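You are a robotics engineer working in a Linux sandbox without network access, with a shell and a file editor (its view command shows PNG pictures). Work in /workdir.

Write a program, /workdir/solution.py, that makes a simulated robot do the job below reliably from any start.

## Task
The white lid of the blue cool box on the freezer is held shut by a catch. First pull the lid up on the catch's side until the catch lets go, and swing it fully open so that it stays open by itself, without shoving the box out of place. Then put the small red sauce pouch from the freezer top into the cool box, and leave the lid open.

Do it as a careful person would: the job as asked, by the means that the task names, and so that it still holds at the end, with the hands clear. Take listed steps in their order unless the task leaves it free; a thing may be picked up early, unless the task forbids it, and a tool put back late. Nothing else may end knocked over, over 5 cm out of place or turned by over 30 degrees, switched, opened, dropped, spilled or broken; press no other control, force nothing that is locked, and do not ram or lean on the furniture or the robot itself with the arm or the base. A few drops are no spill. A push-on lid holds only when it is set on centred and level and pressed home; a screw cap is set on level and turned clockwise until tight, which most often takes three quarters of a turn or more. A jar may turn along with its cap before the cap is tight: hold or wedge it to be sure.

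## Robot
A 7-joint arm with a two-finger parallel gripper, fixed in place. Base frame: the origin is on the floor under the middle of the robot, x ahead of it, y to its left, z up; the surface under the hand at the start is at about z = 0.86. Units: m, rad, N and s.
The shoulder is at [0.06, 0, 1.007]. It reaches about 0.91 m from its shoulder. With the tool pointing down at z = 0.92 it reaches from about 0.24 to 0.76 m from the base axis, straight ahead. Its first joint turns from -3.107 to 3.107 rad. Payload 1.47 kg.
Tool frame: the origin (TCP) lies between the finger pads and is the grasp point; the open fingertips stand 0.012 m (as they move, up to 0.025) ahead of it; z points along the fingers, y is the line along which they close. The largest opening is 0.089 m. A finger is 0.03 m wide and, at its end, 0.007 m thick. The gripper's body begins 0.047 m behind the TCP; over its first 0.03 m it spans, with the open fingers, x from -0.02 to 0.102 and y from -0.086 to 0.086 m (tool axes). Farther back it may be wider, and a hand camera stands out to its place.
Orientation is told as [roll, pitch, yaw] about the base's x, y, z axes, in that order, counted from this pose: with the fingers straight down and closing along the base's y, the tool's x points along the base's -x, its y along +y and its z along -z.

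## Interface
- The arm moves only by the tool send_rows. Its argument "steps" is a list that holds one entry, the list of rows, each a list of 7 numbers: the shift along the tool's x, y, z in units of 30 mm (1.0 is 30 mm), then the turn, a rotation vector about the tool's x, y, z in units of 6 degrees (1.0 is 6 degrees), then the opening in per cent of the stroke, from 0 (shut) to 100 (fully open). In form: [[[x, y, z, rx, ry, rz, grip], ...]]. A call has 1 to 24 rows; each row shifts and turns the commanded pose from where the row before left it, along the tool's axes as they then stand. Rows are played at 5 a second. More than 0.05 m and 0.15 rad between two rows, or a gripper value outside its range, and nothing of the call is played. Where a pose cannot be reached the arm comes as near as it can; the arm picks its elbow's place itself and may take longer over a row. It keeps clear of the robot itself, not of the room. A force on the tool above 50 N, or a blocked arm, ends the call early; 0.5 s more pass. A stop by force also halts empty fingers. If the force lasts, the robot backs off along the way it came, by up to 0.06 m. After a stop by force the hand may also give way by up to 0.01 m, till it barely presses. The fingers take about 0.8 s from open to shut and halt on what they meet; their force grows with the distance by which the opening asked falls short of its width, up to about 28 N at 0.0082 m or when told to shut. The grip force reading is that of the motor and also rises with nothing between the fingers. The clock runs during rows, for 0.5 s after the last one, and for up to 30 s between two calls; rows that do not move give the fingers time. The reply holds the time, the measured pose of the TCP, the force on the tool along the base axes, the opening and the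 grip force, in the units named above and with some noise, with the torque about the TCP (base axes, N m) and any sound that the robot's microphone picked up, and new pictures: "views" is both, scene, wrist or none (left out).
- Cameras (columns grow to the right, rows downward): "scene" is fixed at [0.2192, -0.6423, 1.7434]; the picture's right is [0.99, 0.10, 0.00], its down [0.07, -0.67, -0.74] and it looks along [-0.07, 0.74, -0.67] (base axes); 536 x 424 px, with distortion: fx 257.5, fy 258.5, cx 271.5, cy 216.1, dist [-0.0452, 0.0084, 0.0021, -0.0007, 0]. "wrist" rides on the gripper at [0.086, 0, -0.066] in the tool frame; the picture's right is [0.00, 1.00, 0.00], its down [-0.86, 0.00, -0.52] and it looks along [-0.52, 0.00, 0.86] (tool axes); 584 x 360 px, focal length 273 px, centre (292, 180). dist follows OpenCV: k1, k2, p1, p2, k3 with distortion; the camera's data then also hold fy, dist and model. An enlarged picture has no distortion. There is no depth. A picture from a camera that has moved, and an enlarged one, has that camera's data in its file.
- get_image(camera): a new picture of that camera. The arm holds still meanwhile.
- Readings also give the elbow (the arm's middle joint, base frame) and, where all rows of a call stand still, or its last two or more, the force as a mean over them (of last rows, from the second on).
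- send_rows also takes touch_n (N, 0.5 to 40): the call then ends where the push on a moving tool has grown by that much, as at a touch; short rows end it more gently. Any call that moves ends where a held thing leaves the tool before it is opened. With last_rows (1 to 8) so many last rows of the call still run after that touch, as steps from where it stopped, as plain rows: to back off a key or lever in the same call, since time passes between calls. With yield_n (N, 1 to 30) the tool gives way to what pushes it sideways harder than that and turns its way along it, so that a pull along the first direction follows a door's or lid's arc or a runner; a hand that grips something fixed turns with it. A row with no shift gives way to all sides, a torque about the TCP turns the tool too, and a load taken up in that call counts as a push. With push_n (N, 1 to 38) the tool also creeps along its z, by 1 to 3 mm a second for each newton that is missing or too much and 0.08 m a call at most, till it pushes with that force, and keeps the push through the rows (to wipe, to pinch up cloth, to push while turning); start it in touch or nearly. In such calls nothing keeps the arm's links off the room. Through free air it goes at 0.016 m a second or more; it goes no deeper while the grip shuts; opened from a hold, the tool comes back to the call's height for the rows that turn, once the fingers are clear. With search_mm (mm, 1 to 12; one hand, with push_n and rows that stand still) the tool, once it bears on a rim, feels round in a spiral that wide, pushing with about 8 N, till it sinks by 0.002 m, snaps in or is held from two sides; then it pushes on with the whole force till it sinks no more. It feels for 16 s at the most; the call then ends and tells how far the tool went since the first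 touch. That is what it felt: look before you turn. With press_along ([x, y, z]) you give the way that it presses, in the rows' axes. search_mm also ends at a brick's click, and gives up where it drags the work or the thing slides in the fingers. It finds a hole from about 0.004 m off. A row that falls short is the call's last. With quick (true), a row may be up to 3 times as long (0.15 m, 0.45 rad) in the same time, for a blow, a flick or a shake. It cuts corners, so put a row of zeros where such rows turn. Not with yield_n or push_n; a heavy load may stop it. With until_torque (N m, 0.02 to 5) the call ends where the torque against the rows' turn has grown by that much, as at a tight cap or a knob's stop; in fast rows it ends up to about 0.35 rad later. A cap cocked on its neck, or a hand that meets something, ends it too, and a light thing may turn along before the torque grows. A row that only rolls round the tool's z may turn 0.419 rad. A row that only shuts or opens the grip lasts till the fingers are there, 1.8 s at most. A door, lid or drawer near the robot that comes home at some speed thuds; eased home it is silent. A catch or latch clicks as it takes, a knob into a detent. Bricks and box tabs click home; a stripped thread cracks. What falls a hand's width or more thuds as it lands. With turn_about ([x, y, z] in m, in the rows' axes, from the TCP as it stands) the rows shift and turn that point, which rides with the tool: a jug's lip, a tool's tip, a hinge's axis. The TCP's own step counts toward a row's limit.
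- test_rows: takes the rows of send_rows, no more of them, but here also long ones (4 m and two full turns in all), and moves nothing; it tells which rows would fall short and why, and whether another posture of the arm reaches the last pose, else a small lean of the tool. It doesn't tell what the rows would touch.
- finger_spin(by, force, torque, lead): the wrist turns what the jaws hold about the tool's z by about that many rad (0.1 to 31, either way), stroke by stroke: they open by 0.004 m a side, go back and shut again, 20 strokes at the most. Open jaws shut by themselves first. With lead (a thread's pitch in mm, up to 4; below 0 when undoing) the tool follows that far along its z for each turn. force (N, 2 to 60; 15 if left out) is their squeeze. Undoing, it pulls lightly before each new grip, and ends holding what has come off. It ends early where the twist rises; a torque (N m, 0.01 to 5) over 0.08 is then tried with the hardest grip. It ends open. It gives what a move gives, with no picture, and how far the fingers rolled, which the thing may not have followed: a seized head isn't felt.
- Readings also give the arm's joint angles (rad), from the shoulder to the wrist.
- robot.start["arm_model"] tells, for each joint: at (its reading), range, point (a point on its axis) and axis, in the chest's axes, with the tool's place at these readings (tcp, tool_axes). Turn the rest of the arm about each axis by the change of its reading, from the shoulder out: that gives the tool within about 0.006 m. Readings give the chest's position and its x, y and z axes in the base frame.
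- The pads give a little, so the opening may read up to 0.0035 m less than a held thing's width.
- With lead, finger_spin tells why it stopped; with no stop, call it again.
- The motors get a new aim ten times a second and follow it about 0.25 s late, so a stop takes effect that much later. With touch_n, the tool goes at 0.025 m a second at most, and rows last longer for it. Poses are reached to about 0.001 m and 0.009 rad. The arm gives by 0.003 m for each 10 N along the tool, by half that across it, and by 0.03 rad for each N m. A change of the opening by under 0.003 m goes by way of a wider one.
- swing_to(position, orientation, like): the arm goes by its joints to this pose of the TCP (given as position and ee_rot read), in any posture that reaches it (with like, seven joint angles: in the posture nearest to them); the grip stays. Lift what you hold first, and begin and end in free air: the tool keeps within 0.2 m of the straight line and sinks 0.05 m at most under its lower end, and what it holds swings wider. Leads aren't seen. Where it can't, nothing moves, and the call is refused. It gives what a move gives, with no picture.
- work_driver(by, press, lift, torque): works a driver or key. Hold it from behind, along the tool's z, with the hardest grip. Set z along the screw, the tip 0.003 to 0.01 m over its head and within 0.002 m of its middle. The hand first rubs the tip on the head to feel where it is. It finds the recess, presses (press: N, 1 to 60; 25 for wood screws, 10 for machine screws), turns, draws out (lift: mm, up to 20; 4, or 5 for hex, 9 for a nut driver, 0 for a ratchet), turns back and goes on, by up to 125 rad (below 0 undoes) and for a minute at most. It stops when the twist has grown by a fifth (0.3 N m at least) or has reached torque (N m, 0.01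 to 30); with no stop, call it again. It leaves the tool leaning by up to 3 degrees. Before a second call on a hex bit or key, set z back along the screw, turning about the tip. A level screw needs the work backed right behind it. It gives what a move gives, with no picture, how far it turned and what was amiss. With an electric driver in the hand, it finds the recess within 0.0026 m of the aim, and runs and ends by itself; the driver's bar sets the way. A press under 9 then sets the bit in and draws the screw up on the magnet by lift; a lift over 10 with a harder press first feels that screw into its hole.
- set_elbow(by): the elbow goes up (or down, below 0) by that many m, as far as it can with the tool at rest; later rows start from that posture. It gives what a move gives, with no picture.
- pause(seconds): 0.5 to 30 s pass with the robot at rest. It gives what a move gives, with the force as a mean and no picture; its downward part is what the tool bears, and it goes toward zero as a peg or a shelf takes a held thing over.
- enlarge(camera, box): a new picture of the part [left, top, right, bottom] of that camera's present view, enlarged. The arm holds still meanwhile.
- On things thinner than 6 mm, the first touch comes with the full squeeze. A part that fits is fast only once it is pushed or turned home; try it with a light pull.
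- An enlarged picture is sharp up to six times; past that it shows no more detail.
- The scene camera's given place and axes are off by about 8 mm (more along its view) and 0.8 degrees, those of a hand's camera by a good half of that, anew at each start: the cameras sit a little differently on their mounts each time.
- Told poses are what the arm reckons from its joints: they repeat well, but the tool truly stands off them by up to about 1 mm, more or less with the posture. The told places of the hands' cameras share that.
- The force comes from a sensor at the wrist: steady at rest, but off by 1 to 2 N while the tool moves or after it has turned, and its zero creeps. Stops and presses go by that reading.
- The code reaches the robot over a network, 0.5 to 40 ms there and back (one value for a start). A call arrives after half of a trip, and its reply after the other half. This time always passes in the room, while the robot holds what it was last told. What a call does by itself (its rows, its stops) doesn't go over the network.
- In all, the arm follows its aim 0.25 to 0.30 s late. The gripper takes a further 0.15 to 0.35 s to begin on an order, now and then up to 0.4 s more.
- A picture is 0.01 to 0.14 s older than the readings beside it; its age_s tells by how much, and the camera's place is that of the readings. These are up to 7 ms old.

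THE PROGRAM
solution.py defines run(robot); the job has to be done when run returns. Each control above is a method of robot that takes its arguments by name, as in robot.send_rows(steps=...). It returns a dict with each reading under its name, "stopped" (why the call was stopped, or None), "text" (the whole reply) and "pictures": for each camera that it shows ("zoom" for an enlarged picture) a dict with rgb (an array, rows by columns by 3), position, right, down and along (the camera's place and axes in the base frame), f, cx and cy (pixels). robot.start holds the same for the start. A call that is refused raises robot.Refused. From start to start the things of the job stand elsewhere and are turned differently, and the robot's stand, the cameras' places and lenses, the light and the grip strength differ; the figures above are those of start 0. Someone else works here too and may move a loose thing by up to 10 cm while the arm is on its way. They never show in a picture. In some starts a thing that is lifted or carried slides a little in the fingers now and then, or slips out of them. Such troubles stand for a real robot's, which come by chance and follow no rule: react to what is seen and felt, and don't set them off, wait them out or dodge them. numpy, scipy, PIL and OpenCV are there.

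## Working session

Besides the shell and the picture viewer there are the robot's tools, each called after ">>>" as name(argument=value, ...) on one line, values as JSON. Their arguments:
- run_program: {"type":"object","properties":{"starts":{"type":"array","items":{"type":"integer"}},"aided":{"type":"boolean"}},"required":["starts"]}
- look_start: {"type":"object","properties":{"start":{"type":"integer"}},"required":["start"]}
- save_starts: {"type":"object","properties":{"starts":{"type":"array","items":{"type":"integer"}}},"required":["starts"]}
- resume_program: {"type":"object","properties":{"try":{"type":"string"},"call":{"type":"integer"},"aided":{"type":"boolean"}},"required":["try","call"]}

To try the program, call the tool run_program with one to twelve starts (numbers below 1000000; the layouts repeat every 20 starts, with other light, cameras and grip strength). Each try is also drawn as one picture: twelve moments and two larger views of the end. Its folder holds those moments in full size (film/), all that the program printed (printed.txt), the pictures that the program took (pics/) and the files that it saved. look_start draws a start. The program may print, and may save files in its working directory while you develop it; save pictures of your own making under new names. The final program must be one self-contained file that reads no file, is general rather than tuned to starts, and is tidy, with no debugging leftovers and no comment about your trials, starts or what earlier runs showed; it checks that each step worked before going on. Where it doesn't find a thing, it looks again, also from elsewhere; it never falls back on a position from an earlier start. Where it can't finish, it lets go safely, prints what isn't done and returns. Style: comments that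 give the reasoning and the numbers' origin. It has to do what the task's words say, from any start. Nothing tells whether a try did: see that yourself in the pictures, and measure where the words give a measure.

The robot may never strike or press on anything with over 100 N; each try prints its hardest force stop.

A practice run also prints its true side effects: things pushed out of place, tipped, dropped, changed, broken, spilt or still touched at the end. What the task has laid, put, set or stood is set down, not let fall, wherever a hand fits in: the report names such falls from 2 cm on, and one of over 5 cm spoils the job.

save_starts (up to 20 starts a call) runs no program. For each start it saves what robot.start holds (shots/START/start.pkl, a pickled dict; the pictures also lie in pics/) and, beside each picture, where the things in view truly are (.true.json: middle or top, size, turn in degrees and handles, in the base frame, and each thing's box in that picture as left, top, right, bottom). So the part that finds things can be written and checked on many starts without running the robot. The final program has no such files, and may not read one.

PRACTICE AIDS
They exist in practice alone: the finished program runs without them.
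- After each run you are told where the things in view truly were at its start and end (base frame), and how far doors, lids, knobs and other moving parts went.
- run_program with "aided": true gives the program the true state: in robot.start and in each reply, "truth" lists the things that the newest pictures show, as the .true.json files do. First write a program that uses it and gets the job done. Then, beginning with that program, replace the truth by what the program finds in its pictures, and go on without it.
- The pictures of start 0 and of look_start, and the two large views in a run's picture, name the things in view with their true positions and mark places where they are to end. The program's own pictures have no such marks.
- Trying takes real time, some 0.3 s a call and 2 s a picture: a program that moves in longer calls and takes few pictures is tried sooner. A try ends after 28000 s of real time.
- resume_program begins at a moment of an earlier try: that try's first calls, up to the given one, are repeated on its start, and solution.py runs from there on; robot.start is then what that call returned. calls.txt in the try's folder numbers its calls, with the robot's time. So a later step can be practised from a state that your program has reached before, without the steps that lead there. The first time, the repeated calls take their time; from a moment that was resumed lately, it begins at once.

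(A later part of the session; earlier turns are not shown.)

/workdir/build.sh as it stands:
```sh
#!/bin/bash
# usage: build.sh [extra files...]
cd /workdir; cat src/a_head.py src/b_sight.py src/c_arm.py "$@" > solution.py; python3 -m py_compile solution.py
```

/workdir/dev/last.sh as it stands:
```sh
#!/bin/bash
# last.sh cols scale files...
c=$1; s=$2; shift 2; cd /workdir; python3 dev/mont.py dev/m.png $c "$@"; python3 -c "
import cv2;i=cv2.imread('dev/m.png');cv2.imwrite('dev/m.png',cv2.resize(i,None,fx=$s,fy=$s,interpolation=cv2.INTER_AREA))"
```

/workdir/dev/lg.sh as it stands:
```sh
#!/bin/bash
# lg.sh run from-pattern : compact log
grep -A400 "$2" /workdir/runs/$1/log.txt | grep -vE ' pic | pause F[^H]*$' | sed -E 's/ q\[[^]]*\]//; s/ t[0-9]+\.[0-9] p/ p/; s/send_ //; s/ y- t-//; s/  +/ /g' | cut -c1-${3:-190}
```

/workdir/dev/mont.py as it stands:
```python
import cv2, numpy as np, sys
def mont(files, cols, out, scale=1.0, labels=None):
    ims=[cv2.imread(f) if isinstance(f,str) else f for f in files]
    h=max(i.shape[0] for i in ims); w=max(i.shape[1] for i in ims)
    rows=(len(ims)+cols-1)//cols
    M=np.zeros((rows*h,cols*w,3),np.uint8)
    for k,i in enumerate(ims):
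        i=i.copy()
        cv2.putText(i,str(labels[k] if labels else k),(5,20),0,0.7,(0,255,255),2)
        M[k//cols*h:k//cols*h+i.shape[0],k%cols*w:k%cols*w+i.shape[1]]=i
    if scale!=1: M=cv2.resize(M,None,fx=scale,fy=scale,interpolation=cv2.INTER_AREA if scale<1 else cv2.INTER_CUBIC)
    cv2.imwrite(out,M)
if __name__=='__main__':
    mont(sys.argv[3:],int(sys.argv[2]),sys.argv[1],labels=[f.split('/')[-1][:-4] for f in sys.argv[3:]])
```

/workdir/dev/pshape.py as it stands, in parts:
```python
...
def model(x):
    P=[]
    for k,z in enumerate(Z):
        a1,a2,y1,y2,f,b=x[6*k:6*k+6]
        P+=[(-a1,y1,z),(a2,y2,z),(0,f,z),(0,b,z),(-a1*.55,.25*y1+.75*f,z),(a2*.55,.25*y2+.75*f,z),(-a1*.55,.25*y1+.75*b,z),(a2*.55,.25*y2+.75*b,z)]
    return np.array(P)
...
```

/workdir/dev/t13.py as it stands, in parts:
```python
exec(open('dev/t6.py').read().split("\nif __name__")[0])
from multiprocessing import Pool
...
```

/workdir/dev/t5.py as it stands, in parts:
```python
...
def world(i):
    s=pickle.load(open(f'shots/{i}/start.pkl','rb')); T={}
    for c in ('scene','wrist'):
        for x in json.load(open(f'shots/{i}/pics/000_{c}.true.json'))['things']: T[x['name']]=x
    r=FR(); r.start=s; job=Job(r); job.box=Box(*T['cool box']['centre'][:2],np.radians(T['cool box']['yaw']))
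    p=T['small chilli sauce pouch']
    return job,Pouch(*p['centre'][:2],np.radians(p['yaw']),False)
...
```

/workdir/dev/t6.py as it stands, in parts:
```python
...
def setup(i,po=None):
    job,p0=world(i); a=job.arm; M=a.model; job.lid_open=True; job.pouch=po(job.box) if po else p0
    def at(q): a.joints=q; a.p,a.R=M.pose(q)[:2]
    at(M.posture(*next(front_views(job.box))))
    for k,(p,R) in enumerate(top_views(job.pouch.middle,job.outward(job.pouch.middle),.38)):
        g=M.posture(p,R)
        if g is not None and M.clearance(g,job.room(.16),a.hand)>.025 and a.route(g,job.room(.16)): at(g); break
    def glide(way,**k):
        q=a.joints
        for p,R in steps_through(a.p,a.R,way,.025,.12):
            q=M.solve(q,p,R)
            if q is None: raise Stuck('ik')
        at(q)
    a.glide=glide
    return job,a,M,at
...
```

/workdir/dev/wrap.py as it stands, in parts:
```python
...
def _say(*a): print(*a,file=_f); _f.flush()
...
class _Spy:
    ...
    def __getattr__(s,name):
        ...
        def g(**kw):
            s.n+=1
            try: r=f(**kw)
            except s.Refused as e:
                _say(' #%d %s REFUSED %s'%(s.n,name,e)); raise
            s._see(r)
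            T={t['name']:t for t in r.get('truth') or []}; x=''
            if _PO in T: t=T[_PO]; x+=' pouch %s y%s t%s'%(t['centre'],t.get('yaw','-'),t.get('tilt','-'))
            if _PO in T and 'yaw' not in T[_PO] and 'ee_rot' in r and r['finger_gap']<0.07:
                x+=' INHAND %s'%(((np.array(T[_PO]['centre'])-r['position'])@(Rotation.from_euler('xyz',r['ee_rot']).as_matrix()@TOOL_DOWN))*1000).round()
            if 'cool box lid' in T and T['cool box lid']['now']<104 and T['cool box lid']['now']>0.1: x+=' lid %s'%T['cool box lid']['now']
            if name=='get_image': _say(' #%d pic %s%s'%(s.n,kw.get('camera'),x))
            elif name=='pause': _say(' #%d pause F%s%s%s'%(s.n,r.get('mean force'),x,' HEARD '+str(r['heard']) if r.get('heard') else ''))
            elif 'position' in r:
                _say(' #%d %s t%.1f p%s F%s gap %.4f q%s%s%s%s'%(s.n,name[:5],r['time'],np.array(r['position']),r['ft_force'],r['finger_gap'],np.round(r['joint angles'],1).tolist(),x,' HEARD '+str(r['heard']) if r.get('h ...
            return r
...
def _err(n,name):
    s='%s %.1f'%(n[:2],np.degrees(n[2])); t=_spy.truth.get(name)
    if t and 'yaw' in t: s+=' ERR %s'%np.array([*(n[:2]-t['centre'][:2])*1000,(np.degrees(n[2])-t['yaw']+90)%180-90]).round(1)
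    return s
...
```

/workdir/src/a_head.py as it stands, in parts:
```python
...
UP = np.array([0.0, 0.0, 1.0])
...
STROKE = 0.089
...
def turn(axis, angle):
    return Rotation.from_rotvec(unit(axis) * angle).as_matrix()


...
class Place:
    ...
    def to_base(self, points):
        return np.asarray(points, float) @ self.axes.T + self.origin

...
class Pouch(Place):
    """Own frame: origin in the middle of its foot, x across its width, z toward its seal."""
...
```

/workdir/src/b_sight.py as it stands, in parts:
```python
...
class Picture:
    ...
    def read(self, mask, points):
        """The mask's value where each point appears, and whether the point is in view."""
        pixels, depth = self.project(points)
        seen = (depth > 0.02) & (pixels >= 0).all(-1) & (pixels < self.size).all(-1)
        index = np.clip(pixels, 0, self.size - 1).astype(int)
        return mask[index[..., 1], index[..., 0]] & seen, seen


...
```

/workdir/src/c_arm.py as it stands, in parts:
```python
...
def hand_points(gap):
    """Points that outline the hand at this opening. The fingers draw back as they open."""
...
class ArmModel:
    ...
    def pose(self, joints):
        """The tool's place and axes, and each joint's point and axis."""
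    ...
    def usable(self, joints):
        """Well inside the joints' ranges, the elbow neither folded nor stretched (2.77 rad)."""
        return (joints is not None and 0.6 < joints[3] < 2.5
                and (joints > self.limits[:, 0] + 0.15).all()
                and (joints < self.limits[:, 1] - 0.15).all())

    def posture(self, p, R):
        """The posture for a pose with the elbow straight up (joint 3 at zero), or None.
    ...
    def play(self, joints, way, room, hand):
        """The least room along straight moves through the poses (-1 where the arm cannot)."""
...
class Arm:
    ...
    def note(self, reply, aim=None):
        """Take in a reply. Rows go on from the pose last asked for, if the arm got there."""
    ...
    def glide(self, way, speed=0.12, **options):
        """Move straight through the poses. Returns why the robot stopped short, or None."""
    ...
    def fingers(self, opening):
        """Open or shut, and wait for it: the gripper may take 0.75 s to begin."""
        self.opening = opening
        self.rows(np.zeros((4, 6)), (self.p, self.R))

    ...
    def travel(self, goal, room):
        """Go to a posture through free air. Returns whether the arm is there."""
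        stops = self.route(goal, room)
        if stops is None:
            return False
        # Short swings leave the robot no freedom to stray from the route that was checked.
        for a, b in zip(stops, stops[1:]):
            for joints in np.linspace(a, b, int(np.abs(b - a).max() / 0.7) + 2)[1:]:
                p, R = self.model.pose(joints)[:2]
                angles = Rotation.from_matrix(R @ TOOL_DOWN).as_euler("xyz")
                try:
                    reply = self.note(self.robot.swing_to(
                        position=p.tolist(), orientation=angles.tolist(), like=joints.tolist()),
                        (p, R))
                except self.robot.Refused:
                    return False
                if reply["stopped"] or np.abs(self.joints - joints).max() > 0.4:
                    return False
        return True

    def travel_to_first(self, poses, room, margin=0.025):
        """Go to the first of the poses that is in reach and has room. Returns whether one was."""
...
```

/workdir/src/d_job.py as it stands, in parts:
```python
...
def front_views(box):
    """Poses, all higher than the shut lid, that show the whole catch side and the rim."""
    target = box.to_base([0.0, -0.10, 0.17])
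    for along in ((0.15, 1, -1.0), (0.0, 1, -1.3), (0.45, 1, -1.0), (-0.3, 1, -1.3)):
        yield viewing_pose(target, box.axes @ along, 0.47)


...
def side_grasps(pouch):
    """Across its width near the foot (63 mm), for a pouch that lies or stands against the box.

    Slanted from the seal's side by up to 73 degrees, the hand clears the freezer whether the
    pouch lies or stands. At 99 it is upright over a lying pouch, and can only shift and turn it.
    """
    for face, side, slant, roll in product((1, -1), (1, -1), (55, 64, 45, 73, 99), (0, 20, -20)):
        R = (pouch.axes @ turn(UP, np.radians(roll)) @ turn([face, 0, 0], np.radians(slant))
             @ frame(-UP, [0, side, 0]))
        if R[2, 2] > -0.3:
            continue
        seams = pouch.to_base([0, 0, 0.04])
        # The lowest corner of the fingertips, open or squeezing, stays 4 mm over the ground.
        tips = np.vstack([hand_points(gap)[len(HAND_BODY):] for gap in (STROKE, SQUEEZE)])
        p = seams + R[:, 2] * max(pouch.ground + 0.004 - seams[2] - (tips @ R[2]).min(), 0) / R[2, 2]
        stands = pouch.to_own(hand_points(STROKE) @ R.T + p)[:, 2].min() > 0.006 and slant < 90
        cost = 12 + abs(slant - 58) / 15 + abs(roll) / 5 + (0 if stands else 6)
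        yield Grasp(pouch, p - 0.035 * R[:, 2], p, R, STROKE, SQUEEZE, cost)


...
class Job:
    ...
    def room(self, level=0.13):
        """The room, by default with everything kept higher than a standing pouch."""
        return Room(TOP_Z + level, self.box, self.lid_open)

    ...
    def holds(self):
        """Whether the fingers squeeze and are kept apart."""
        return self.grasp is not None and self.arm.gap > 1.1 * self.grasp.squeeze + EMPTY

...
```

```bash
cd /workdir && cat > dev/t15.py <<'EOF'
exec(open('dev/t5.py').read().split("\nif __name__")[0])
job,_=world(1); M=job.arm.model
for q4 in np.arange(0,3.2,.2):
    p,R,pts,ax=M.pose(np.array([0,0,0,q4,0,1,0.])); print(round(q4,1),round(np.linalg.norm(pts[5]-M.shoulder),3),pts[3]-M.shoulder,pts[5]-M.shoulder)
EOF
python3 dev/t15.py; grep -B3 -A2 REFUSED runs/014_start6[68]/log.txt runs/014_start62/log.txt | cut -c18-140
```

```text
0.0 0.636 [ 0.05 -0.    0.29] [-0.03 -0.    0.64]
0.2 0.646 [ 0.05 -0.    0.29] [ 0.04 -0.    0.64]
0.4 0.649 [ 0.05 -0.    0.29] [ 0.11 -0.    0.64]
0.6 0.646 [ 0.05 -0.    0.29] [0.18 0.   0.62]
0.8 0.636 [ 0.05 -0.    0.29] [0.24 0.   0.59]
1.0 0.62 [ 0.05 -0.    0.29] [0.3  0.   0.54]
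1.2 0.598 [ 0.05 -0.    0.29] [0.34 0.   0.49]
1.4 0.57 [ 0.05 -0.    0.29] [0.38 0.   0.43]
1.6 0.536 [ 0.05 -0.    0.29] [0.4  0.   0.36]
1.8 0.497 [ 0.05 -0.    0.29] [0.4  0.   0.29]
2.0 0.454 [ 0.05 -0.    0.29] [0.4  0.   0.22]
2.2 0.405 [ 0.05 -0.    0.29] [0.37 0.   0.15]
2.4 0.353 [ 0.05 -0.    0.29] [0.34 0.   0.09]
2.6 0.298 [ 0.05 -0.    0.29] [0.3  0.   0.04]
2.8 0.24 [ 0.05 -0.    0.29] [ 0.24  0.   -0.  ]
3.0 0.181 [ 0.05 -0.    0.29] [ 0.18  0.   -0.04]
log.txt- #8 swing t12.1 p[0.335 0.009 1.321] F[0.5, -1.2, 2.3] gap 0.0887 q[0.1, -0.1, -0.3, 1.0, 0.3, 2.4, -2.2] pouch [0.
log.txt- #9 swing t13.6 p[ 0.395 -0.101  1.296] F[0.4, -0.9, 4.3] gap 0.0887 q[-0.5, 0.1, -0.3, 1.0, 0.7, 2.4, -2.0] pouch 
log.txt- #10 swing t15.1 p[ 0.364 -0.282  1.28 ] F[0.3, -1.0, 5.5] gap 0.0887 q[-1.2, 0.4, -0.1, 0.9, 1.0, 2.4, -1.8] pouch
log.txt: #11 swing_to REFUSED it found no way there; nothing moved
log.txt- #12 swing t17.1 p[ 0.3   -0.411  1.299] F[0.3, -0.5, 6.4] gap 0.0887 q[-1.5, 0.6, -0.1, 0.7, 1.4, 2.4, -1.5] pouch
log.txt- #13 pause F[0.23, -0.64, 6.41] pouch [0.128, -0.397, 0.92] y24.0 t0

log.txt- #7 swing t10.7 p[0.273 0.053 1.33 ] F[0.4, -0.2, 0.0] gap 0.0888 q[0.7, -0.3, -0.4, 1.1, 0.1, 2.5, -2.4] pouch [0.
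log.txt- #8 swing t12.1 p[0.345 0.05  1.301] F[0.3, 0.1, 0.1] gap 0.0888 q[0.2, -0.0, -0.3, 1.1, 0.5, 2.5, -2.2] pouch [0.4
log.txt- #9 swing t13.5 p[ 0.417 -0.051  1.281] F[0.2, -0.4, 0.4] gap 0.0888 q[-0.5, 0.2, -0.2, 1.0, 0.9, 2.5, -2.0] pouch 
log.txt: #10 swing_to REFUSED it found no way there; nothing moved
log.txt- #11 swing t14.7 p[ 0.457 -0.132  1.299] F[0.4, 0.1, 0.5] gap 0.0888 q[-0.8, 0.4, 0.0, 1.0, 1.2, 2.4, -1.7] pouch [
log.txt- #12 pause F[0.33, 0.12, 0.35] pouch [0.485, -0.157, 0.92] y33.0 t0

log.txt- #8 swing t11.5 p[ 0.324 -0.026  1.308] F[1.1, 0.3, -0.7] gap 0.0888 q[-0.0, -0.1, -0.3, 1.1, 0.3, 2.4, -2.3] pouch
log.txt- #9 swing t13.0 p[ 0.356 -0.13   1.288] F[0.9, -0.6, -1.0] gap 0.0888 q[-0.6, 0.1, -0.2, 1.1, 0.7, 2.5, -2.1] pouch
log.txt- #10 swing t14.4 p[ 0.311 -0.282  1.278] F[1.5, -1.0, -1.7] gap 0.0888 q[-1.2, 0.3, -0.1, 1.1, 1.0, 2.5, -1.9] pouc
log.txt: #11 swing_to REFUSED it found no way there; nothing moved
log.txt- #12 swing t16.4 p[ 0.264 -0.376  1.298] F[0.9, -0.9, -2.0] gap 0.0888 q[-1.6, 0.4, -0.0, 1.0, 1.2, 2.4, -1.7] pouc
log.txt- #13 pause F[0.75, -0.81, -1.84] pouch [0.3, -0.424, 0.92] y171.0 t0
```

```bash
cd /workdir && python3 - <<'EOF'
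c=open('src/c_arm.py').read()
c=c.replace('''the elbow neither folded nor stretched (2.77 rad)."""''','''the elbow neither stretched (0.4 rad) nor folded."""''')
old=c[c.index("                try:\n                    reply = self.note(self.robot.swing_to("):c.index("        return True\n\n    def travel_to_first")]
new='''                try:
                    stopped = self.note(self.robot.swing_to(
                        position=p.tolist(), orientation=angles.tolist(), like=joints.tolist()),
                        (p, R))["stopped"]
                except self.robot.Refused:      # the straight way may still be open
                    stopped = (self.model.play(self.joints, [(p, R)], room, self.hand) < 0.02
                               or self.glide([(p, R)]))
                if stopped or np.abs(self.joints - joints).max() > 0.4:
                    return False
'''
c=c.replace(old,new)
open('src/c_arm.py','w').write(c)
t=open('dev/t6.py').read().replace("at(M.posture(*next(front_views(job.box))))","at(next(q for q in (M.posture(*v) for v in front_views(job.box)) if q is not None))")
open('dev/t6.py','w').write(t)
EOF
OMP_NUM_THREADS=1 python3 dev/t13.py 1 200 | head -50
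```

```text
Counter({'stand ok': 129, 'lay stand ok': 57, 'NOGRASP': 3}) max cpu 1.2
NOGRASP 8 -0.09 -0.28 247 0.106 0.38 0.1
NOGRASP 12 -0.1 -0.24 268 0.073 0.41 0.1
NOGRASP 10 -0.14 -0.18 282 0.015 0.33 0.1
```

```bash
cd /workdir && sed -i 's/(55, 64, 45, 73, 99), (0, 20, -20))/(55, 64, 45, 73, 99, 120), (0, 20, -20))/' src/d_job.py && OMP_NUM_THREADS=1 python3 dev/t13.py 1 400 near | head -50;  OMP_NUM_THREADS=1 python3 dev/t13.py 0 300 near | head -50
```

```text
Counter({'stand ok': 165, 'lay stand ok': 154, 'NOGRASP': 8}) max cpu 1.1
NOGRASP 9 -0.06 -0.17 86 0.006 0.46 0.0
NOGRASP 8 -0.05 -0.18 114 0.002 0.41 0.1
NOGRASP 12 0.05 -0.17 263 0.004 0.58 0.0
NOGRASP 12 -0.1 -0.17 268 0.002 0.44 0.0
NOGRASP 4 0.05 -0.17 269 0.003 0.58 0.0
NOGRASP 5 0.01 -0.18 274 0.018 0.53 0.1
NOGRASP 8 -0.07 -0.18 294 0.003 0.39 0.1
NOGRASP 3 -0.13 -0.18 297 0.007 0.34 0.1
Counter({'ok': 272, 'stand ok': 13, 'NOGRASP': 9}) max cpu 1.1
NOGRASP 6 -0.14 -0.15 23 0.011 0.39 0.2
NOGRASP 1 -0.01 -0.16 51 0.003 0.47 0.2
NOGRASP 13 -0.14 -0.16 119 0.001 0.34 0.2
NOGRASP 4 -0.11 -0.15 146 0.009 0.43 0.2
NOGRASP 2 -0.13 -0.16 233 0.0 0.35 0.2
NOGRASP 10 0.06 -0.16 309 0.001 0.54 0.2
NOGRASP 15 0.0 -0.15 324 0.005 0.56 0.2
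NOGRASP 10 -0.14 -0.15 329 0.007 0.34 0.2
NOGRASP 16 -0.1 -0.16 344 0.018 0.45 0.2
```

```bash
cd /workdir && cat > dev/topple.py <<'EOF'

_lift=Job.lift_pouch; _n=[0]
def _l(self):
    r=_lift(self); _n[0]+=1
    if _n[0]>1 or not self.holds(): return r
    arm=self.arm; rng=np.random.default_rng(int(arm.robot.start['pictures']['wrist']['rgb'].sum()))
    for _ in range(200):
        p=self.box.to_base([rng.uniform(-.06,.06),rng.uniform(-.36,-.24),.17])
        R=turn(UP,rng.uniform(-3,3))@arm.R@turn([1,0,0],rng.choice([-1,1])*.6)
        if arm.model.play(arm.joints,[(p,R)],self.room(0.0),hand_points(STROKE))>.02: break
    arm.glide([(p,R)]); arm.fingers(STROKE); self.grasp=None; self.pouch=Pouch(*arm.p[:2],0.,True)
    _say('>> TOPPLED')
    return False
Job.lift_pouch=_l
EOF
python3 - <<'EOF'
w=open('/workdir/dev/wrap.py').read()
w=w.replace("""x+=' pouch %s y%s t%s'%(t['centre'],t.get('yaw','-'),t.get('tilt','-'))""","""x+=' pouch %s y%s t%s'%(t['centre'],t.get('yaw','-'),t.get('tilt','-'))""")
w=w.replace("and r['finger_gap']<0.07:","and r['finger_gap']<0.07 and np.linalg.norm(np.array(T[_PO]['centre'])-r['position'])<.11 and kw.get('steps',[[[99]*7]])[0][-1][6]<42:")
w=w.replace("""    if t and 'yaw' in t: s+=""","""    if t and 'yaw' not in t: s+=' err %s'%((n[:2]-t['centre'][:2])*1000).round()
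    if t and 'yaw' in t: s+=""")
open('/workdir/dev/wrap.py','w').write(w)
EOF
./build.sh src/d_job.py dev/wrap.py dev/topple.py
```

```text
(no output)
```

>>> run_program(starts=[70,71,62,74], aided=true)

```text
start 70: the program ran to its end; ended at 158 s after 106 calls; force stops 0; side effects: none; picture: runs/015_start70/film.png
truly, at the start (base frame, m): cool box lid middle [0.456, 0.277, 1.187], turned to -0.0 degrees (shut 0.0, open 105.0); small chilli sauce pouch middle [0.474, -0.259, 0.92], turned -60.0 degrees; cool box middle [0.458, 0.278, 1.005], turned 0.0 degrees
truly, at the end (base frame, m): cool box lid middle [0.455, 0.475, 1.268], turned to 105.0 degrees (shut 0.0, open 105.0); small chilli sauce pouch middle [0.44, 0.28, 0.947]; cool box middle [0.458, 0.277, 1.005], turned 0.0 degrees
truly, parts that move: cool box lid turns from 0 (shut) to 105 (open) degrees: -0 at the start, -0 to 105 on the way, 105 at the end; cool box handle turns from -96 (shut) to 96 (open) degrees: -96 at the start, -96 to -96 on the way, -96 at the end; left carton flap turns from 0 (shut) to 190 (open) degrees: 234.1 at the start, 234.1 to 234.1 on the way, 234.1 at the end; front carton flap turns from 0 (shut) to 190 (open) degrees: 255.9 at the start, 255.9 to 255.9 on the way, 255.9 at the end

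start 71: the program ran to its end; ended at 160 s after 107 calls; force stops 0; side effects: none; picture: runs/015_start71/film.png
truly, at the start (base frame, m): cool box lid middle [0.506, 0.277, 1.187], turned to -0.0 degrees (shut 0.0, open 105.0); small chilli sauce pouch middle [0.378, -0.218, 0.92], turned 174.0 degrees; cool box middle [0.508, 0.278, 1.005], turned 0.0 degrees
truly, at the end (base frame, m): cool box lid middle [0.505, 0.475, 1.268], turned to 105.0 degrees (shut 0.0, open 105.0); small chilli sauce pouch middle [0.486, 0.285, 0.947]; cool box middle [0.508, 0.277, 1.005], turned 0.0 degrees
truly, parts that move: cool box lid turns from 0 (shut) to 105 (open) degrees: -0 at the start, -0 to 105 on the way, 105 at the end; cool box handle turns from -96 (shut) to 96 (open) degrees: -96 at the start, -96 to -96 on the way, -96 at the end

start 62: the program ran to its end; ended at 173 s after 117 calls; force stops 0; side effects: none; picture: runs/015_start62/film.png
truly, at the start (base frame, m): cool box lid middle [0.518, -0.127, 1.187], turned to -0.0 degrees (shut 0.0, open 105.0); small chilli sauce pouch middle [0.3, -0.424, 0.92], turned 171.0 degrees; cool box middle [0.52, -0.127, 1.005], turned -45.0 degrees; cool box handle middle [0.613, -0.029, 1.085], turned to -96.0 degrees (shut -96.0, open 96.0)
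truly, at the end (base frame, m): cool box lid middle [0.658, 0.014, 1.268], turned to 105.0 degrees (shut 0.0, open 105.0); small chilli sauce pouch middle [0.498, -0.109, 0.947]; cool box middle [0.519, -0.128, 1.005], turned -45.0 degrees
truly, parts that move: cool box lid turns from 0 (shut) to 105 (open) degrees: -0 at the start, -0 to 105 on the way, 105 at the end; cool box handle turns from -96 (shut) to 96 (open) degrees: -96 at the start, -96 to -96 on the way, -96 at the end; left carton flap turns from 0 (shut) to 190 (open) degrees: 234.1 at the start, 234.1 to 234.1 on the way, 234.1 at the end; left freezer lid turns from 0 (shut) to 56 (open) degrees: -0 at the start, -0 to -0 on the way, -0 at the end

start 74: the program ran to its end; ended at 163 s after 107 calls; force stops 0; side effects: none; picture: runs/015_start74/film.png
truly, at the start (base frame, m): cool box lid middle [0.506, 0.277, 1.187], turned to -0.0 degrees (shut 0.0, open 105.0); small chilli sauce pouch middle [0.582, -0.164, 0.92], turned -127.0 degrees; cool box middle [0.508, 0.278, 1.005], turned 0.0 degrees
truly, at the end (base frame, m): cool box lid middle [0.505, 0.475, 1.268], turned to 105.0 degrees (shut 0.0, open 105.0); small chilli sauce pouch middle [0.489, 0.286, 0.947]; cool box middle [0.508, 0.277, 1.005], turned 0.0 degrees
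truly, parts that move: cool box lid turns from 0 (shut) to 105 (open) degrees: -0 at the start, -0 to 105 on the way, 105 at the end; cool box handle turns from -96 (shut) to 96 (open) degrees: -96 at the start, -96 to -96 on the way, -96 at the end; left carton flap turns from 0 (shut) to 190 (open) degrees: 234.1 at the start, 234.1 to 234.1 on the way, 234.1 at the end; left freezer lid turns from 0 (shut) to 56 (open) degrees: -0 at the start, -0 to -0 on the way, -0 at the end
```

```bash
cd /workdir && python3 dev/sum.py 015 | cut -d'|' -f1
```

```text
015_start62 touch lift find take raise pouch=F find take raise set put pouch=T 
015_start70 touch lift find take raise pouch=F find take raise set put pouch=T 
015_start71 touch lift find take raise pouch=F find take raise set put pouch=T 
015_start74 touch lift find take raise pouch=F find take raise set put pouch=T 
```

```bash
cd /workdir && dev/lg.sh 015_start70 '>> take_pouch' | head -12;  grep -A1 -B1 -h "#11 " runs/015_start62/log.txt | cut -c1-130; sed -i 's/rng.choice(\[-1,1\])\*.6)/rng.choice([-1,1])*1.15)/; s/,.17\])/,.2])/' dev/topple.py;  ./build.sh src/d_job.py dev/wrap.py dev/topple.py
```

```text
>> take_pouch (0.4s) True
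 #52 p[ 0.474 -0.259 1.04 ] F[0.2, 0.1, -2.3] gap 0.0064 pouch [0.474, -0.259, 1.018] INHAND [-0. 0. 22.]
>> carry (0.0s) True
>> lift_pouch (0.0s) True
 #53 p[0.4 0.016 1.031] F[0.6, 0.9, -0.4] gap 0.0060 pouch [0.398, 0.026, 1.012] INHAND [ 0. 2. 21.]
 #54 p[0.4 0.015 1.031] F[0.9, 1.1, 0.8] gap 0.0888 pouch [0.398, 0.052, 0.92]
>> TOPPLED
 #55 swing p[ 0.41 -0.029 1.097] F[0.2, 1.1, 1.0] gap 0.0888 pouch [0.398, 0.052, 0.92]
 #56 swing p[0.504 0.102 1.16 ] F[0.4, 1.0, 0.1] gap 0.0888 pouch [0.398, 0.052, 0.92]
 #57 swing p[0.509 0.314 1.245] F[0.6, -0.5, -0.4] gap 0.0888 pouch [0.398, 0.052, 0.92]
>> pouch_in_box (0.1s) False
>> stow_pouch (0.7s) False
 #10 swing t14.1 p[ 0.311 -0.281  1.278] F[1.1, -0.9, -1.9] gap 0.0888 q[-1.2, 0.3, -0.2, 1.1, 1.0, 2.5, -1.9] pouch [0.3, -0.424,
 #11 swing_to REFUSED it found no way there; nothing moved
 #12 send_ t16.5 p[ 0.148 -0.412  1.28 ] F[0.6, -1.1, -1.6] gap 0.0888 q[-1.7, 0.5, -0.3, 1.0, 1.4, 2.6, -1.8] pouch [0.3, -0.424,
```

>>> run_program(starts=[70,71,62,74], aided=true)

```text
start 70: the program ran to its end; ended at 450 s after 336 calls; force stops 0; side effects: none; picture: runs/016_start70/film.png
truly, at the start (base frame, m): cool box lid middle [0.456, 0.277, 1.187], turned to -0.0 degrees (shut 0.0, open 105.0); small chilli sauce pouch middle [0.474, -0.259, 0.92], turned -60.0 degrees; cool box middle [0.458, 0.278, 1.005], turned 0.0 degrees
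truly, at the end (base frame, m): cool box lid middle [0.455, 0.475, 1.268], turned to 105.0 degrees (shut 0.0, open 105.0); small chilli sauce pouch middle [0.351, 0.092, 0.873]; cool box middle [0.458, 0.277, 1.005], turned 0.0 degrees
truly, parts that move: cool box lid turns from 0 (shut) to 105 (open) degrees: -0 at the start, -0 to 105 on the way, 105 at the end; cool box handle turns from -96 (shut) to 96 (open) degrees: -96 at the start, -96 to -96 on the way, -96 at the end; left carton flap turns from 0 (shut) to 190 (open) degrees: 234.1 at the start, 234.1 to 234.1 on the way, 234.1 at the end; front carton flap turns from 0 (shut) to 190 (open) degrees: 255.9 at the start, 255.9 to 255.9 on the way, 255.9 at the end
not done: the pouch is not in the box

start 71: the program ran to its end; ended at 163 s after 107 calls; force stops 0; side effects: none; picture: runs/016_start71/film.png
truly, at the start (base frame, m): cool box lid middle [0.506, 0.277, 1.187], turned to -0.0 degrees (shut 0.0, open 105.0); small chilli sauce pouch middle [0.378, -0.218, 0.92], turned 174.0 degrees; cool box middle [0.508, 0.278, 1.005], turned 0.0 degrees
truly, at the end (base frame, m): cool box lid middle [0.505, 0.475, 1.268], turned to 105.0 degrees (shut 0.0, open 105.0); small chilli sauce pouch middle [0.485, 0.283, 0.947]; cool box middle [0.508, 0.277, 1.005], turned 0.0 degrees
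truly, parts that move: cool box lid turns from 0 (shut) to 105 (open) degrees: -0 at the start, -0 to 105 on the way, 105 at the end; cool box handle turns from -96 (shut) to 96 (open) degrees: -96 at the start, -96 to -96 on the way, -96 at the end

start 62: the program ran to its end; ended at 386 s after 300 calls; force stops 0; side effects: chilli pouch was dropped, not set down; small chilli sauce pouch was let fall 16 cm into its place; picture: runs/016_start62/film.png
truly, at the start (base frame, m): cool box lid middle [0.518, -0.127, 1.187], turned to -0.0 degrees (shut 0.0, open 105.0); small chilli sauce pouch middle [0.3, -0.424, 0.92], turned 171.0 degrees; cool box middle [0.52, -0.127, 1.005], turned -45.0 degrees; cool box handle middle [0.613, -0.029, 1.085], turned to -96.0 degrees (shut -96.0, open 96.0)
truly, at the end (base frame, m): cool box lid middle [0.658, 0.014, 1.268], turned to 105.0 degrees (shut 0.0, open 105.0); small chilli sauce pouch middle [0.416, -0.36, 0.874]; cool box middle [0.519, -0.128, 1.005], turned -45.0 degrees
truly, parts that move: cool box lid turns from 0 (shut) to 105 (open) degrees: -0 at the start, -0 to 105 on the way, 105 at the end; cool box handle turns from -96 (shut) to 96 (open) degrees: -96 at the start, -96 to -96 on the way, -96 at the end; left carton flap turns from 0 (shut) to 190 (open) degrees: 234.1 at the start, 234.1 to 234.1 on the way, 234.1 at the end; left freezer lid turns from 0 (shut) to 56 (open) degrees: -0 at the start, -0 to -0 on the way, -0 at the end
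not done: the pouch is not in the box

start 74: the program ran to its end; ended at 165 s after 107 calls; force stops 0; side effects: none; picture: runs/016_start74/film.png
truly, at the start (base frame, m): cool box lid middle [0.506, 0.277, 1.187], turned to -0.0 degrees (shut 0.0, open 105.0); small chilli sauce pouch middle [0.582, -0.164, 0.92], turned -127.0 degrees; cool box middle [0.508, 0.278, 1.005], turned 0.0 degrees
truly, at the end (base frame, m): cool box lid middle [0.505, 0.475, 1.268], turned to 105.0 degrees (shut 0.0, open 105.0); small chilli sauce pouch middle [0.479, 0.282, 0.947]; cool box middle [0.508, 0.277, 1.005], turned 0.0 degrees
truly, parts that move: cool box lid turns from 0 (shut) to 105 (open) degrees: -0 at the start, -0 to 105 on the way, 105 at the end; cool box handle turns from -96 (shut) to 96 (open) degrees: -96 at the start, -96 to -96 on the way, -96 at the end; left carton flap turns from 0 (shut) to 190 (open) degrees: 234.1 at the start, 234.1 to 234.1 on the way, 234.1 at the end; left freezer lid turns from 0 (shut) to 56 (open) degrees: -0 at the start, -0 to -0 on the way, -0 at the end
```

```bash
cd /workdir && python3 dev/sum.py 016 | cut -d'|' -f1
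```

```text
016_start62 touch lift find take raise pouch=F find take! find take! find take! find take! find take! find take! find take! find take! find take! 
016_start70 touch lift find take raise pouch=F find take! find take! find take! find take! find take! find take! find take! find take! find take! 
016_start71 touch lift find take raise pouch=F find take raise set put pouch=T 
016_start74 touch lift find take raise! pouch=F find take raise set put pouch=T 
```

```bash
cd /workdir && grep -A5 -B3 -h "#11 " runs/015_start62/log.txt | sed 's/pouch \[.*t0//' | cut -c1-200; dev/lg.sh 016_start70 '>> pouch_in_box' | sed -n '9,26p'; echo; dev/lg.sh 016_start62 '>> pouch_in_box' | sed -n '9,24p'
```

```text
 #8 swing t11.0 p[ 0.325 -0.025  1.308] F[1.4, -0.7, -0.8] gap 0.0888 q[-0.0, -0.1, -0.3, 1.1, 0.3, 2.4, -2.3] 
 #9 swing t12.6 p[ 0.356 -0.13   1.288] F[1.0, -0.6, -1.0] gap 0.0888 q[-0.6, 0.1, -0.2, 1.1, 0.7, 2.5, -2.1] 
 #10 swing t14.1 p[ 0.311 -0.281  1.278] F[1.1, -0.9, -1.9] gap 0.0888 q[-1.2, 0.3, -0.2, 1.1, 1.0, 2.5, -1.9] 
 #11 swing_to REFUSED it found no way there; nothing moved
 #12 send_ t16.5 p[ 0.148 -0.412  1.28 ] F[0.6, -1.1, -1.6] gap 0.0888 q[-1.7, 0.5, -0.3, 1.0, 1.4, 2.6, -1.8] 
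 #13 swing t17.7 p[ 0.212 -0.366  1.261] F[1.0, -1.2, -1.0] gap 0.0888 q[-1.7, 0.2, -0.0, 1.4, 1.2, 2.3, -1.9] 
 #14 pause F[1.17, -1.32, -1.36] 
 #15 pic wrist 
>> rim_shows (0.0s) False
>> fit_box (0.0s) [0.458 0.277] -0.0 ERR [ 0.5 -0.2 -0. ] share 1.00 n=1
>> box_is_there (0.0s) True
>> study_box (0.1s) 
>> open_lid (0.1s) 
>> fit_pouch (0.1s) [0.386 0.094] 179.2 err [ 1. -0.] LYING miss [[-3, -1]]
 #67 p[ 0.459 -0.078 1.299] F[0.5, -0.6, 0.3] gap 0.0888 pouch [0.385, 0.094, 0.873]
 #68 swing p[ 0.465 -0.02 1.248] F[1.1, 0.6, 1.1] gap 0.0888 pouch [0.385, 0.094, 0.873]
 #69 swing p[0.449 0.01 1.198] F[1.2, 0.7, 1.2] gap 0.0888 pouch [0.385, 0.094, 0.873]
 #70 swing p[0.429 0.019 1.161] F[0.7, 0.1, 0.5] gap 0.0888 pouch [0.385, 0.094, 0.873]
 #71 swing p[0.416 0.021 1.142] F[0.6, -0.9, -0.1] gap 0.0888 pouch [0.385, 0.094, 0.873]
>> fit_pouch (0.1s) [0.384 0.091] 178.4 err [-1. -3.] LYING miss [[-3, -2]]
>> find_pouch (0.1s) None
 #74 swing p[0.43 0.045 1.069] F[0.1, 0.2, 0.3] gap 0.0888 pouch [0.385, 0.094, 0.873]
 #75 swing p[0.427 0.069 0.995] F[-0.7, 0.3, -0.1] gap 0.0888 pouch [0.385, 0.094, 0.873]
 #76 p[0.427 0.069 0.995] F[-0.9, -0.1, 0.0] gap 0.0888 pouch [0.385, 0.094, 0.873]
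>> fit_pouch (0.1s) [0.385 0.092] 178.6 err [ 0. -2.] LYING miss [[-4, -2], [-5, -2]]
 #79 p[0.427 0.069 0.995] F[-0.9, 0.0, -0.1] gap 0.0888 pouch [0.385, 0.094, 0.873]
 #80 p[0.408 0.07 0.941] F[0.1, 0.1, -0.1] gap 0.0888 pouch [0.385, 0.094, 0.873]

>> fit_box (0.0s) [ 0.519 -0.126] 315.7 ERR [-0.1 1.7 0.7] share 1.00 n=1
>> box_is_there (0.0s) True
>> study_box (0.1s) 
>> open_lid (0.1s) 
>> fit_pouch (0.1s) [ 0.415 -0.361] 121.5 err [-1. -1.] LYING miss [[-6, -3]]
 #70 p[ 0.219 -0.372 1.261] F[-1.8, -0.4, 0.0] gap 0.0888 pouch [0.416, -0.36, 0.874]
 #71 swing p[ 0.303 -0.375 1.173] F[-0.8, -0.7, -0.4] gap 0.0888 pouch [0.416, -0.36, 0.874]
 #72 swing p[ 0.361 -0.385 1.129] F[-0.1, -0.1, 0.2] gap 0.0888 pouch [0.416, -0.36, 0.874]
 #73 swing p[ 0.443 -0.39 1.152] F[0.8, -0.2, -0.3] gap 0.0888 pouch [0.416, -0.36, 0.874]
>> fit_pouch (0.0s) [ 0.414 -0.358] 298.0 err [-2. 2.] LYING miss [[-5, -1]]
>> find_pouch (0.1s) None
 #76 swing p[ 0.398 -0.39 1.04 ] F[-0.9, 0.1, 0.9] gap 0.0888 pouch [0.416, -0.36, 0.874]
 #77 swing p[ 0.352 -0.391 0.968] F[-1.5, 0.9, 1.1] gap 0.0888 pouch [0.416, -0.36, 0.874]
 #78 p[ 0.353 -0.391 0.968] F[-1.5, 0.9, 1.3] gap 0.0888 pouch [0.416, -0.36, 0.874]
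>> fit_pouch (0.1s) [ 0.413 -0.36 ] 123.4 err [-3. -0.] LYING miss [[-6, 0], [-7, -3]]
 #81 p[ 0.353 -0.391 0.968] F[-1.4, 0.5, 1.3] gap 0.0888 pouch [0.416, -0.36, 0.874]
```

```bash
cd /workdir && dev/lg.sh 016_start70 '#80 ' | head -9; echo; dev/lg.sh 016_start62 '#81 ' | head -9; ls runs/016_start70/pics | sed -n '1,200p' | grep png | head -20 | tr '\n' ' '; dev/last.sh 3 0.7 runs/016_start70/pics/0{73,78,82}_wrist.png runs/016_start62/pics/0{75,80,84}_wrist.png
```

```text
 #80 p[0.408 0.07 0.941] F[0.1, 0.1, -0.1] gap 0.0888 pouch [0.385, 0.094, 0.873]
>> fit_pouch (0.1s) [0.386 0.092] 178.8 err [ 1. -2.] LYING miss [[-4, -2], [-4, -2], [-5, -1]]
 #83 p[0.408 0.07 0.941] F[0.0, 0.1, 0.1] gap 0.0888 pouch [0.385, 0.094, 0.873]
 #84 p[0.393 0.072 0.896] F[0.0, -0.2, -0.3] gap 0.0888 pouch [0.385, 0.094, 0.873]
 #85 p[0.393 0.071 0.897] F[0.1, 0.2, 2.1] gap 0.0364 pouch [0.383, 0.093, 0.874] INHAND [-21. 3. 25.]
 #86 p[0.392 0.071 0.896] F[0.2, 0.0, 0.0] gap 0.0883 pouch [0.382, 0.093, 0.873]
 #87 p[0.428 0.07 0.996] F[0.0, -0.1, 0.0] gap 0.0883 pouch [0.382, 0.093, 0.873]
>> take_pouch (0.3s) False
>> stow_pouch (0.4s) False

 #81 p[ 0.353 -0.391 0.968] F[-1.4, 0.5, 1.3] gap 0.0888 pouch [0.416, -0.36, 0.874]
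 #82 p[ 0.378 -0.384 0.936] F[-0.6, 0.1, -0.4] gap 0.0888 pouch [0.416, -0.36, 0.874]
>> fit_pouch (0.1s) [ 0.412 -0.361] 122.4 err [-4. -1.] LYING miss [[-6, 0], [-6, -3], [-7, -3]]
 #85 p[ 0.378 -0.384 0.936] F[0.0, -0.2, -0.2] gap 0.0888 pouch [0.416, -0.36, 0.874]
 #86 p[ 0.396 -0.371 0.901] F[-0.7, 0.9, 0.0] gap 0.0888 pouch [0.416, -0.36, 0.874] STOP stopped in row 4: the force on the tool changed by as much a
 #87 p[ 0.396 -0.372 0.993] F[-0.3, -0.3, -0.2] gap 0.0888 pouch [0.416, -0.36, 0.874]
>> take_pouch (0.3s) False
>> stow_pouch (0.4s) False
 #88 p[ 0.396 -0.372 0.993] F[-0.4, -0.4, -0.1] gap 0.0888 pouch [0.416, -0.36, 0.874]
000_scene.png 000_wrist.png 004_wrist.png 005_scene.png 015_wrist.png 021_wrist.png 043_wrist.png 050_wrist.png 055_wrist.png 060_wrist.png 074_wrist.png 082_wrist.png 091_wrist.png 096_wrist.png 101_wrist.png 118_wrist.png 126_wrist.png 132_wrist.png 136_wrist.png 152_wrist.png [ WARN:0@0.008] global loadsave.cpp:275 findDecoder imread_('runs/016_start70/pics/073_wrist.png'): can't open/read file: check file path/integrity
[ WARN:0@0.008] global loadsave.cpp:275 findDecoder imread_('runs/016_start70/pics/078_wrist.png'): can't open/read file: check file path/integrity
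[ WARN:0@0.014] global loadsave.cpp:275 findDecoder imread_('runs/016_start62/pics/075_wrist.png'): can't open/read file: check file path/integrity
[ WARN:0@0.014] global loadsave.cpp:275 findDecoder imread_('runs/016_start62/pics/080_wrist.png'): can't open/read file: check file path/integrity
[ WARN:0@0.014] global loadsave.cpp:275 findDecoder imread_('runs/016_start62/pics/084_wrist.png'): can't open/read file: check file path/integrity
Traceback (most recent call last):
  File "/workdir/dev/mont.py", line 14, in <module>
    mont(sys.argv[3:],int(sys.argv[2]),sys.argv[1],labels=[f.split('/')[-1][:-4] for f in sys.argv[3:]])
    ~~~~^^^^^^^^^^^^^^^^^^^^^^^^^^^^^^^^^^^^^^^^^^^^^^^^^^^^^^^^^^^^^^^^^^^^^^^^^^^^^^^^^^^^^^^^^^^^^^^^
  File "/workdir/dev/mont.py", line 4, in mont
    h=max(i.shape[0] for i in ims); w=max(i.shape[1] for i in ims)
  File "/workdir/dev/mont.py", line 4, in <genexpr>
    h=max(i.shape[0] for i in ims); w=max(i.shape[1] for i in ims)
          ^^^^^^^
AttributeError: 'NoneType' object has no attribute 'shape'
```

```bash
cd /workdir && wc -l src/*.py && cat src/a_head.py
```

```text
  134 src/a_head.py
  294 src/b_sight.py
  279 src/c_arm.py
  494 src/d_job.py
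 1201 total
"""Open the cool box by the tab of its lid, then stand the red sauce pouch inside it.

The box and the pouch are located by fitting their shapes to the blue and the red in the
pictures. Every move is first played on a model of the arm and checked for room. The last
millimetres to the lid's tab and to the box's floor are found by touch.
"""
from itertools import islice, product

import cv2
import numpy as np
from scipy import ndimage
from scipy.optimize import least_squares
from scipy.spatial.transform import Rotation

TOP_Z = 0.86                # the freezer top, from the robot's description
UP = np.array([0.0, 0.0, 1.0])
TOOL_DOWN = np.diag([-1.0, 1.0, -1.0])      # the tool's axes where ee_rot reads zero

# The cool box, measured by triangulation, in its own frame: origin on the freezer top under
# its middle, x along the hinge, y from the catch toward the hinge, z up.
BOX_FOOT = (0.176, 0.121, 0.030)    # half length, half depth and corner radius at the foot
BOX_BAND = (0.1855, 0.128, 0.037)   # the same at the white band under the rim
BAND_Z, RIM_Z, LID_Z = 0.254, 0.290, 0.363      # band's lower edge, rim, top of the shut lid
BLUE_RIM = (0.170, 0.113, 0.025)    # the blue strip on the rim, which the shut lid hides
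CAVITY = (0.158, 0.102)             # half sizes inside, taken halfway down the tapered liner
FLOOR_Z = 0.030                     # the floor inside
HINGE = np.array([0.0, 0.130, 0.291])
LID_OPEN = np.radians(105)          # where the lid rests against its stop

# The pouch's outline, fitted to pictures from all round: height, half width, half thickness.
POUCH_RINGS = ((0.002, 0.033, 0.018), (0.025, 0.031, 0.018),
               (0.105, 0.042, 0.004), (0.118, 0.037, 0.002))

# The hand, in the tool frame, from the robot's description.
STROKE = 0.089
TIP = 0.025                         # the shut fingertips stand this far ahead of the TCP
CAMERA_AT = np.array([0.086, 0.0, -0.066])
CAMERA_AXES = np.array([[0.0, 1.0, 0.0], [-0.855, 0.0, -0.518], [-0.518, 0.0, 0.855]]).T


class Stuck(Exception):
    """A step cannot be finished; the text says why."""


# ---------------------------------------------------------------- geometry

def unit(v):
    v = np.asarray(v, float)
    return v / np.linalg.norm(v)


def turn(axis, angle):
    return Rotation.from_rotvec(unit(axis) * angle).as_matrix()


def rotvec(R):
    return Rotation.from_matrix(R).as_rotvec()


def frame(z, x):
    """Axes with z as given and x as near as can be to the one given."""
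    z = unit(z)
    x = unit(np.asarray(x, float) - z * np.dot(z, x))
    return np.column_stack([x, np.cross(z, x), z])


def ring(shape, z):
    """Points round a level rectangle with rounded corners, about 1 cm apart."""
    a, b, r = shape
    arcs = []
    for k, (sx, sy) in enumerate(((1, 1), (-1, 1), (-1, -1), (1, -1))):
        t = (k + np.linspace(0, 1, 7)) * np.pi / 2
        arcs.append(np.column_stack([sx * (a - r) + r * np.cos(t), sy * (b - r) + r * np.sin(t)]))
    sides = [np.linspace(arcs[k][-1], arcs[(k + 1) % 4][0], 24) for k in range(4)]
    xy = np.vstack(arcs + sides)
    return np.column_stack([xy, np.full(len(xy), z)])


def block_points(low, high, step=0.022):
    """A grid of points that fills a block."""
    axes = [np.linspace(a, b, int(np.ceil((b - a) / step)) + 1) for a, b in zip(low, high)]
    return np.array(list(product(*axes)))


def block_distance(points, low, high):
    """Signed distance from each point to a block."""
    d = np.maximum(np.subtract(low, points), np.subtract(points, high))
    return np.linalg.norm(np.maximum(d, 0), axis=-1) + np.minimum(d.max(-1), 0)


class Place:
    """Where a thing is: its origin and its axes in the base frame."""

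    def __init__(self, origin, axes):
        self.origin, self.axes = np.asarray(origin, float), axes

    def to_base(self, points):
        return np.asarray(points, float) @ self.axes.T + self.origin

    def to_own(self, points):
        return (np.asarray(points, float) - self.origin) @ self.axes


class Box(Place):
    def __init__(self, x, y, yaw):
        super().__init__([x, y, TOP_Z], turn(UP, yaw))
        self.numbers = np.array([x, y, yaw])

    def contains(self, point):
        x, y, z = self.to_own(point)
        return abs(x) < BOX_BAND[0] and abs(y) < BOX_BAND[1] and z < RIM_Z

    def distance_from(self, other):
        """The farthest that any part of the rim lies from its place on the other box."""
        rim = ring(BOX_BAND, RIM_Z)
        return np.linalg.norm(self.to_base(rim) - other.to_base(rim), axis=1).max()


class Pouch(Place):
    """Own frame: origin in the middle of its foot, x across its width, z toward its seal."""

    # Each ring is a lens: pointed at the side seams, thickest in the middle.
    POINTS = np.array([(a * u, b * v, z) for z, a, b in POUCH_RINGS
                       for u, v in ((1, 0), (0.55, 0.75), (0, 1), (-0.55, 0.75),
                                    (-1, 0), (-0.55, -0.75), (0, -1), (0.55, -0.75))])
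    MIDDLE = np.array([0.0, 0.0, 0.06])

    def __init__(self, x, y, yaw, lying, ground=TOP_Z):
        """x and y are those of its middle. Lying on a face, its wedge tips it by 9 degrees."""
        axes = turn(UP, yaw) @ turn([1, 0, 0], np.radians(99) if lying else 0.0)
        depth = ((self.POINTS - self.MIDDLE) @ axes[2]).min()
        self.middle = np.array([x, y, ground - depth + (0.0 if lying else 0.002)])
        super().__init__(self.middle - axes @ self.MIDDLE, axes)
        self.numbers, self.lying, self.ground = np.array([x, y, yaw]), lying, ground
```

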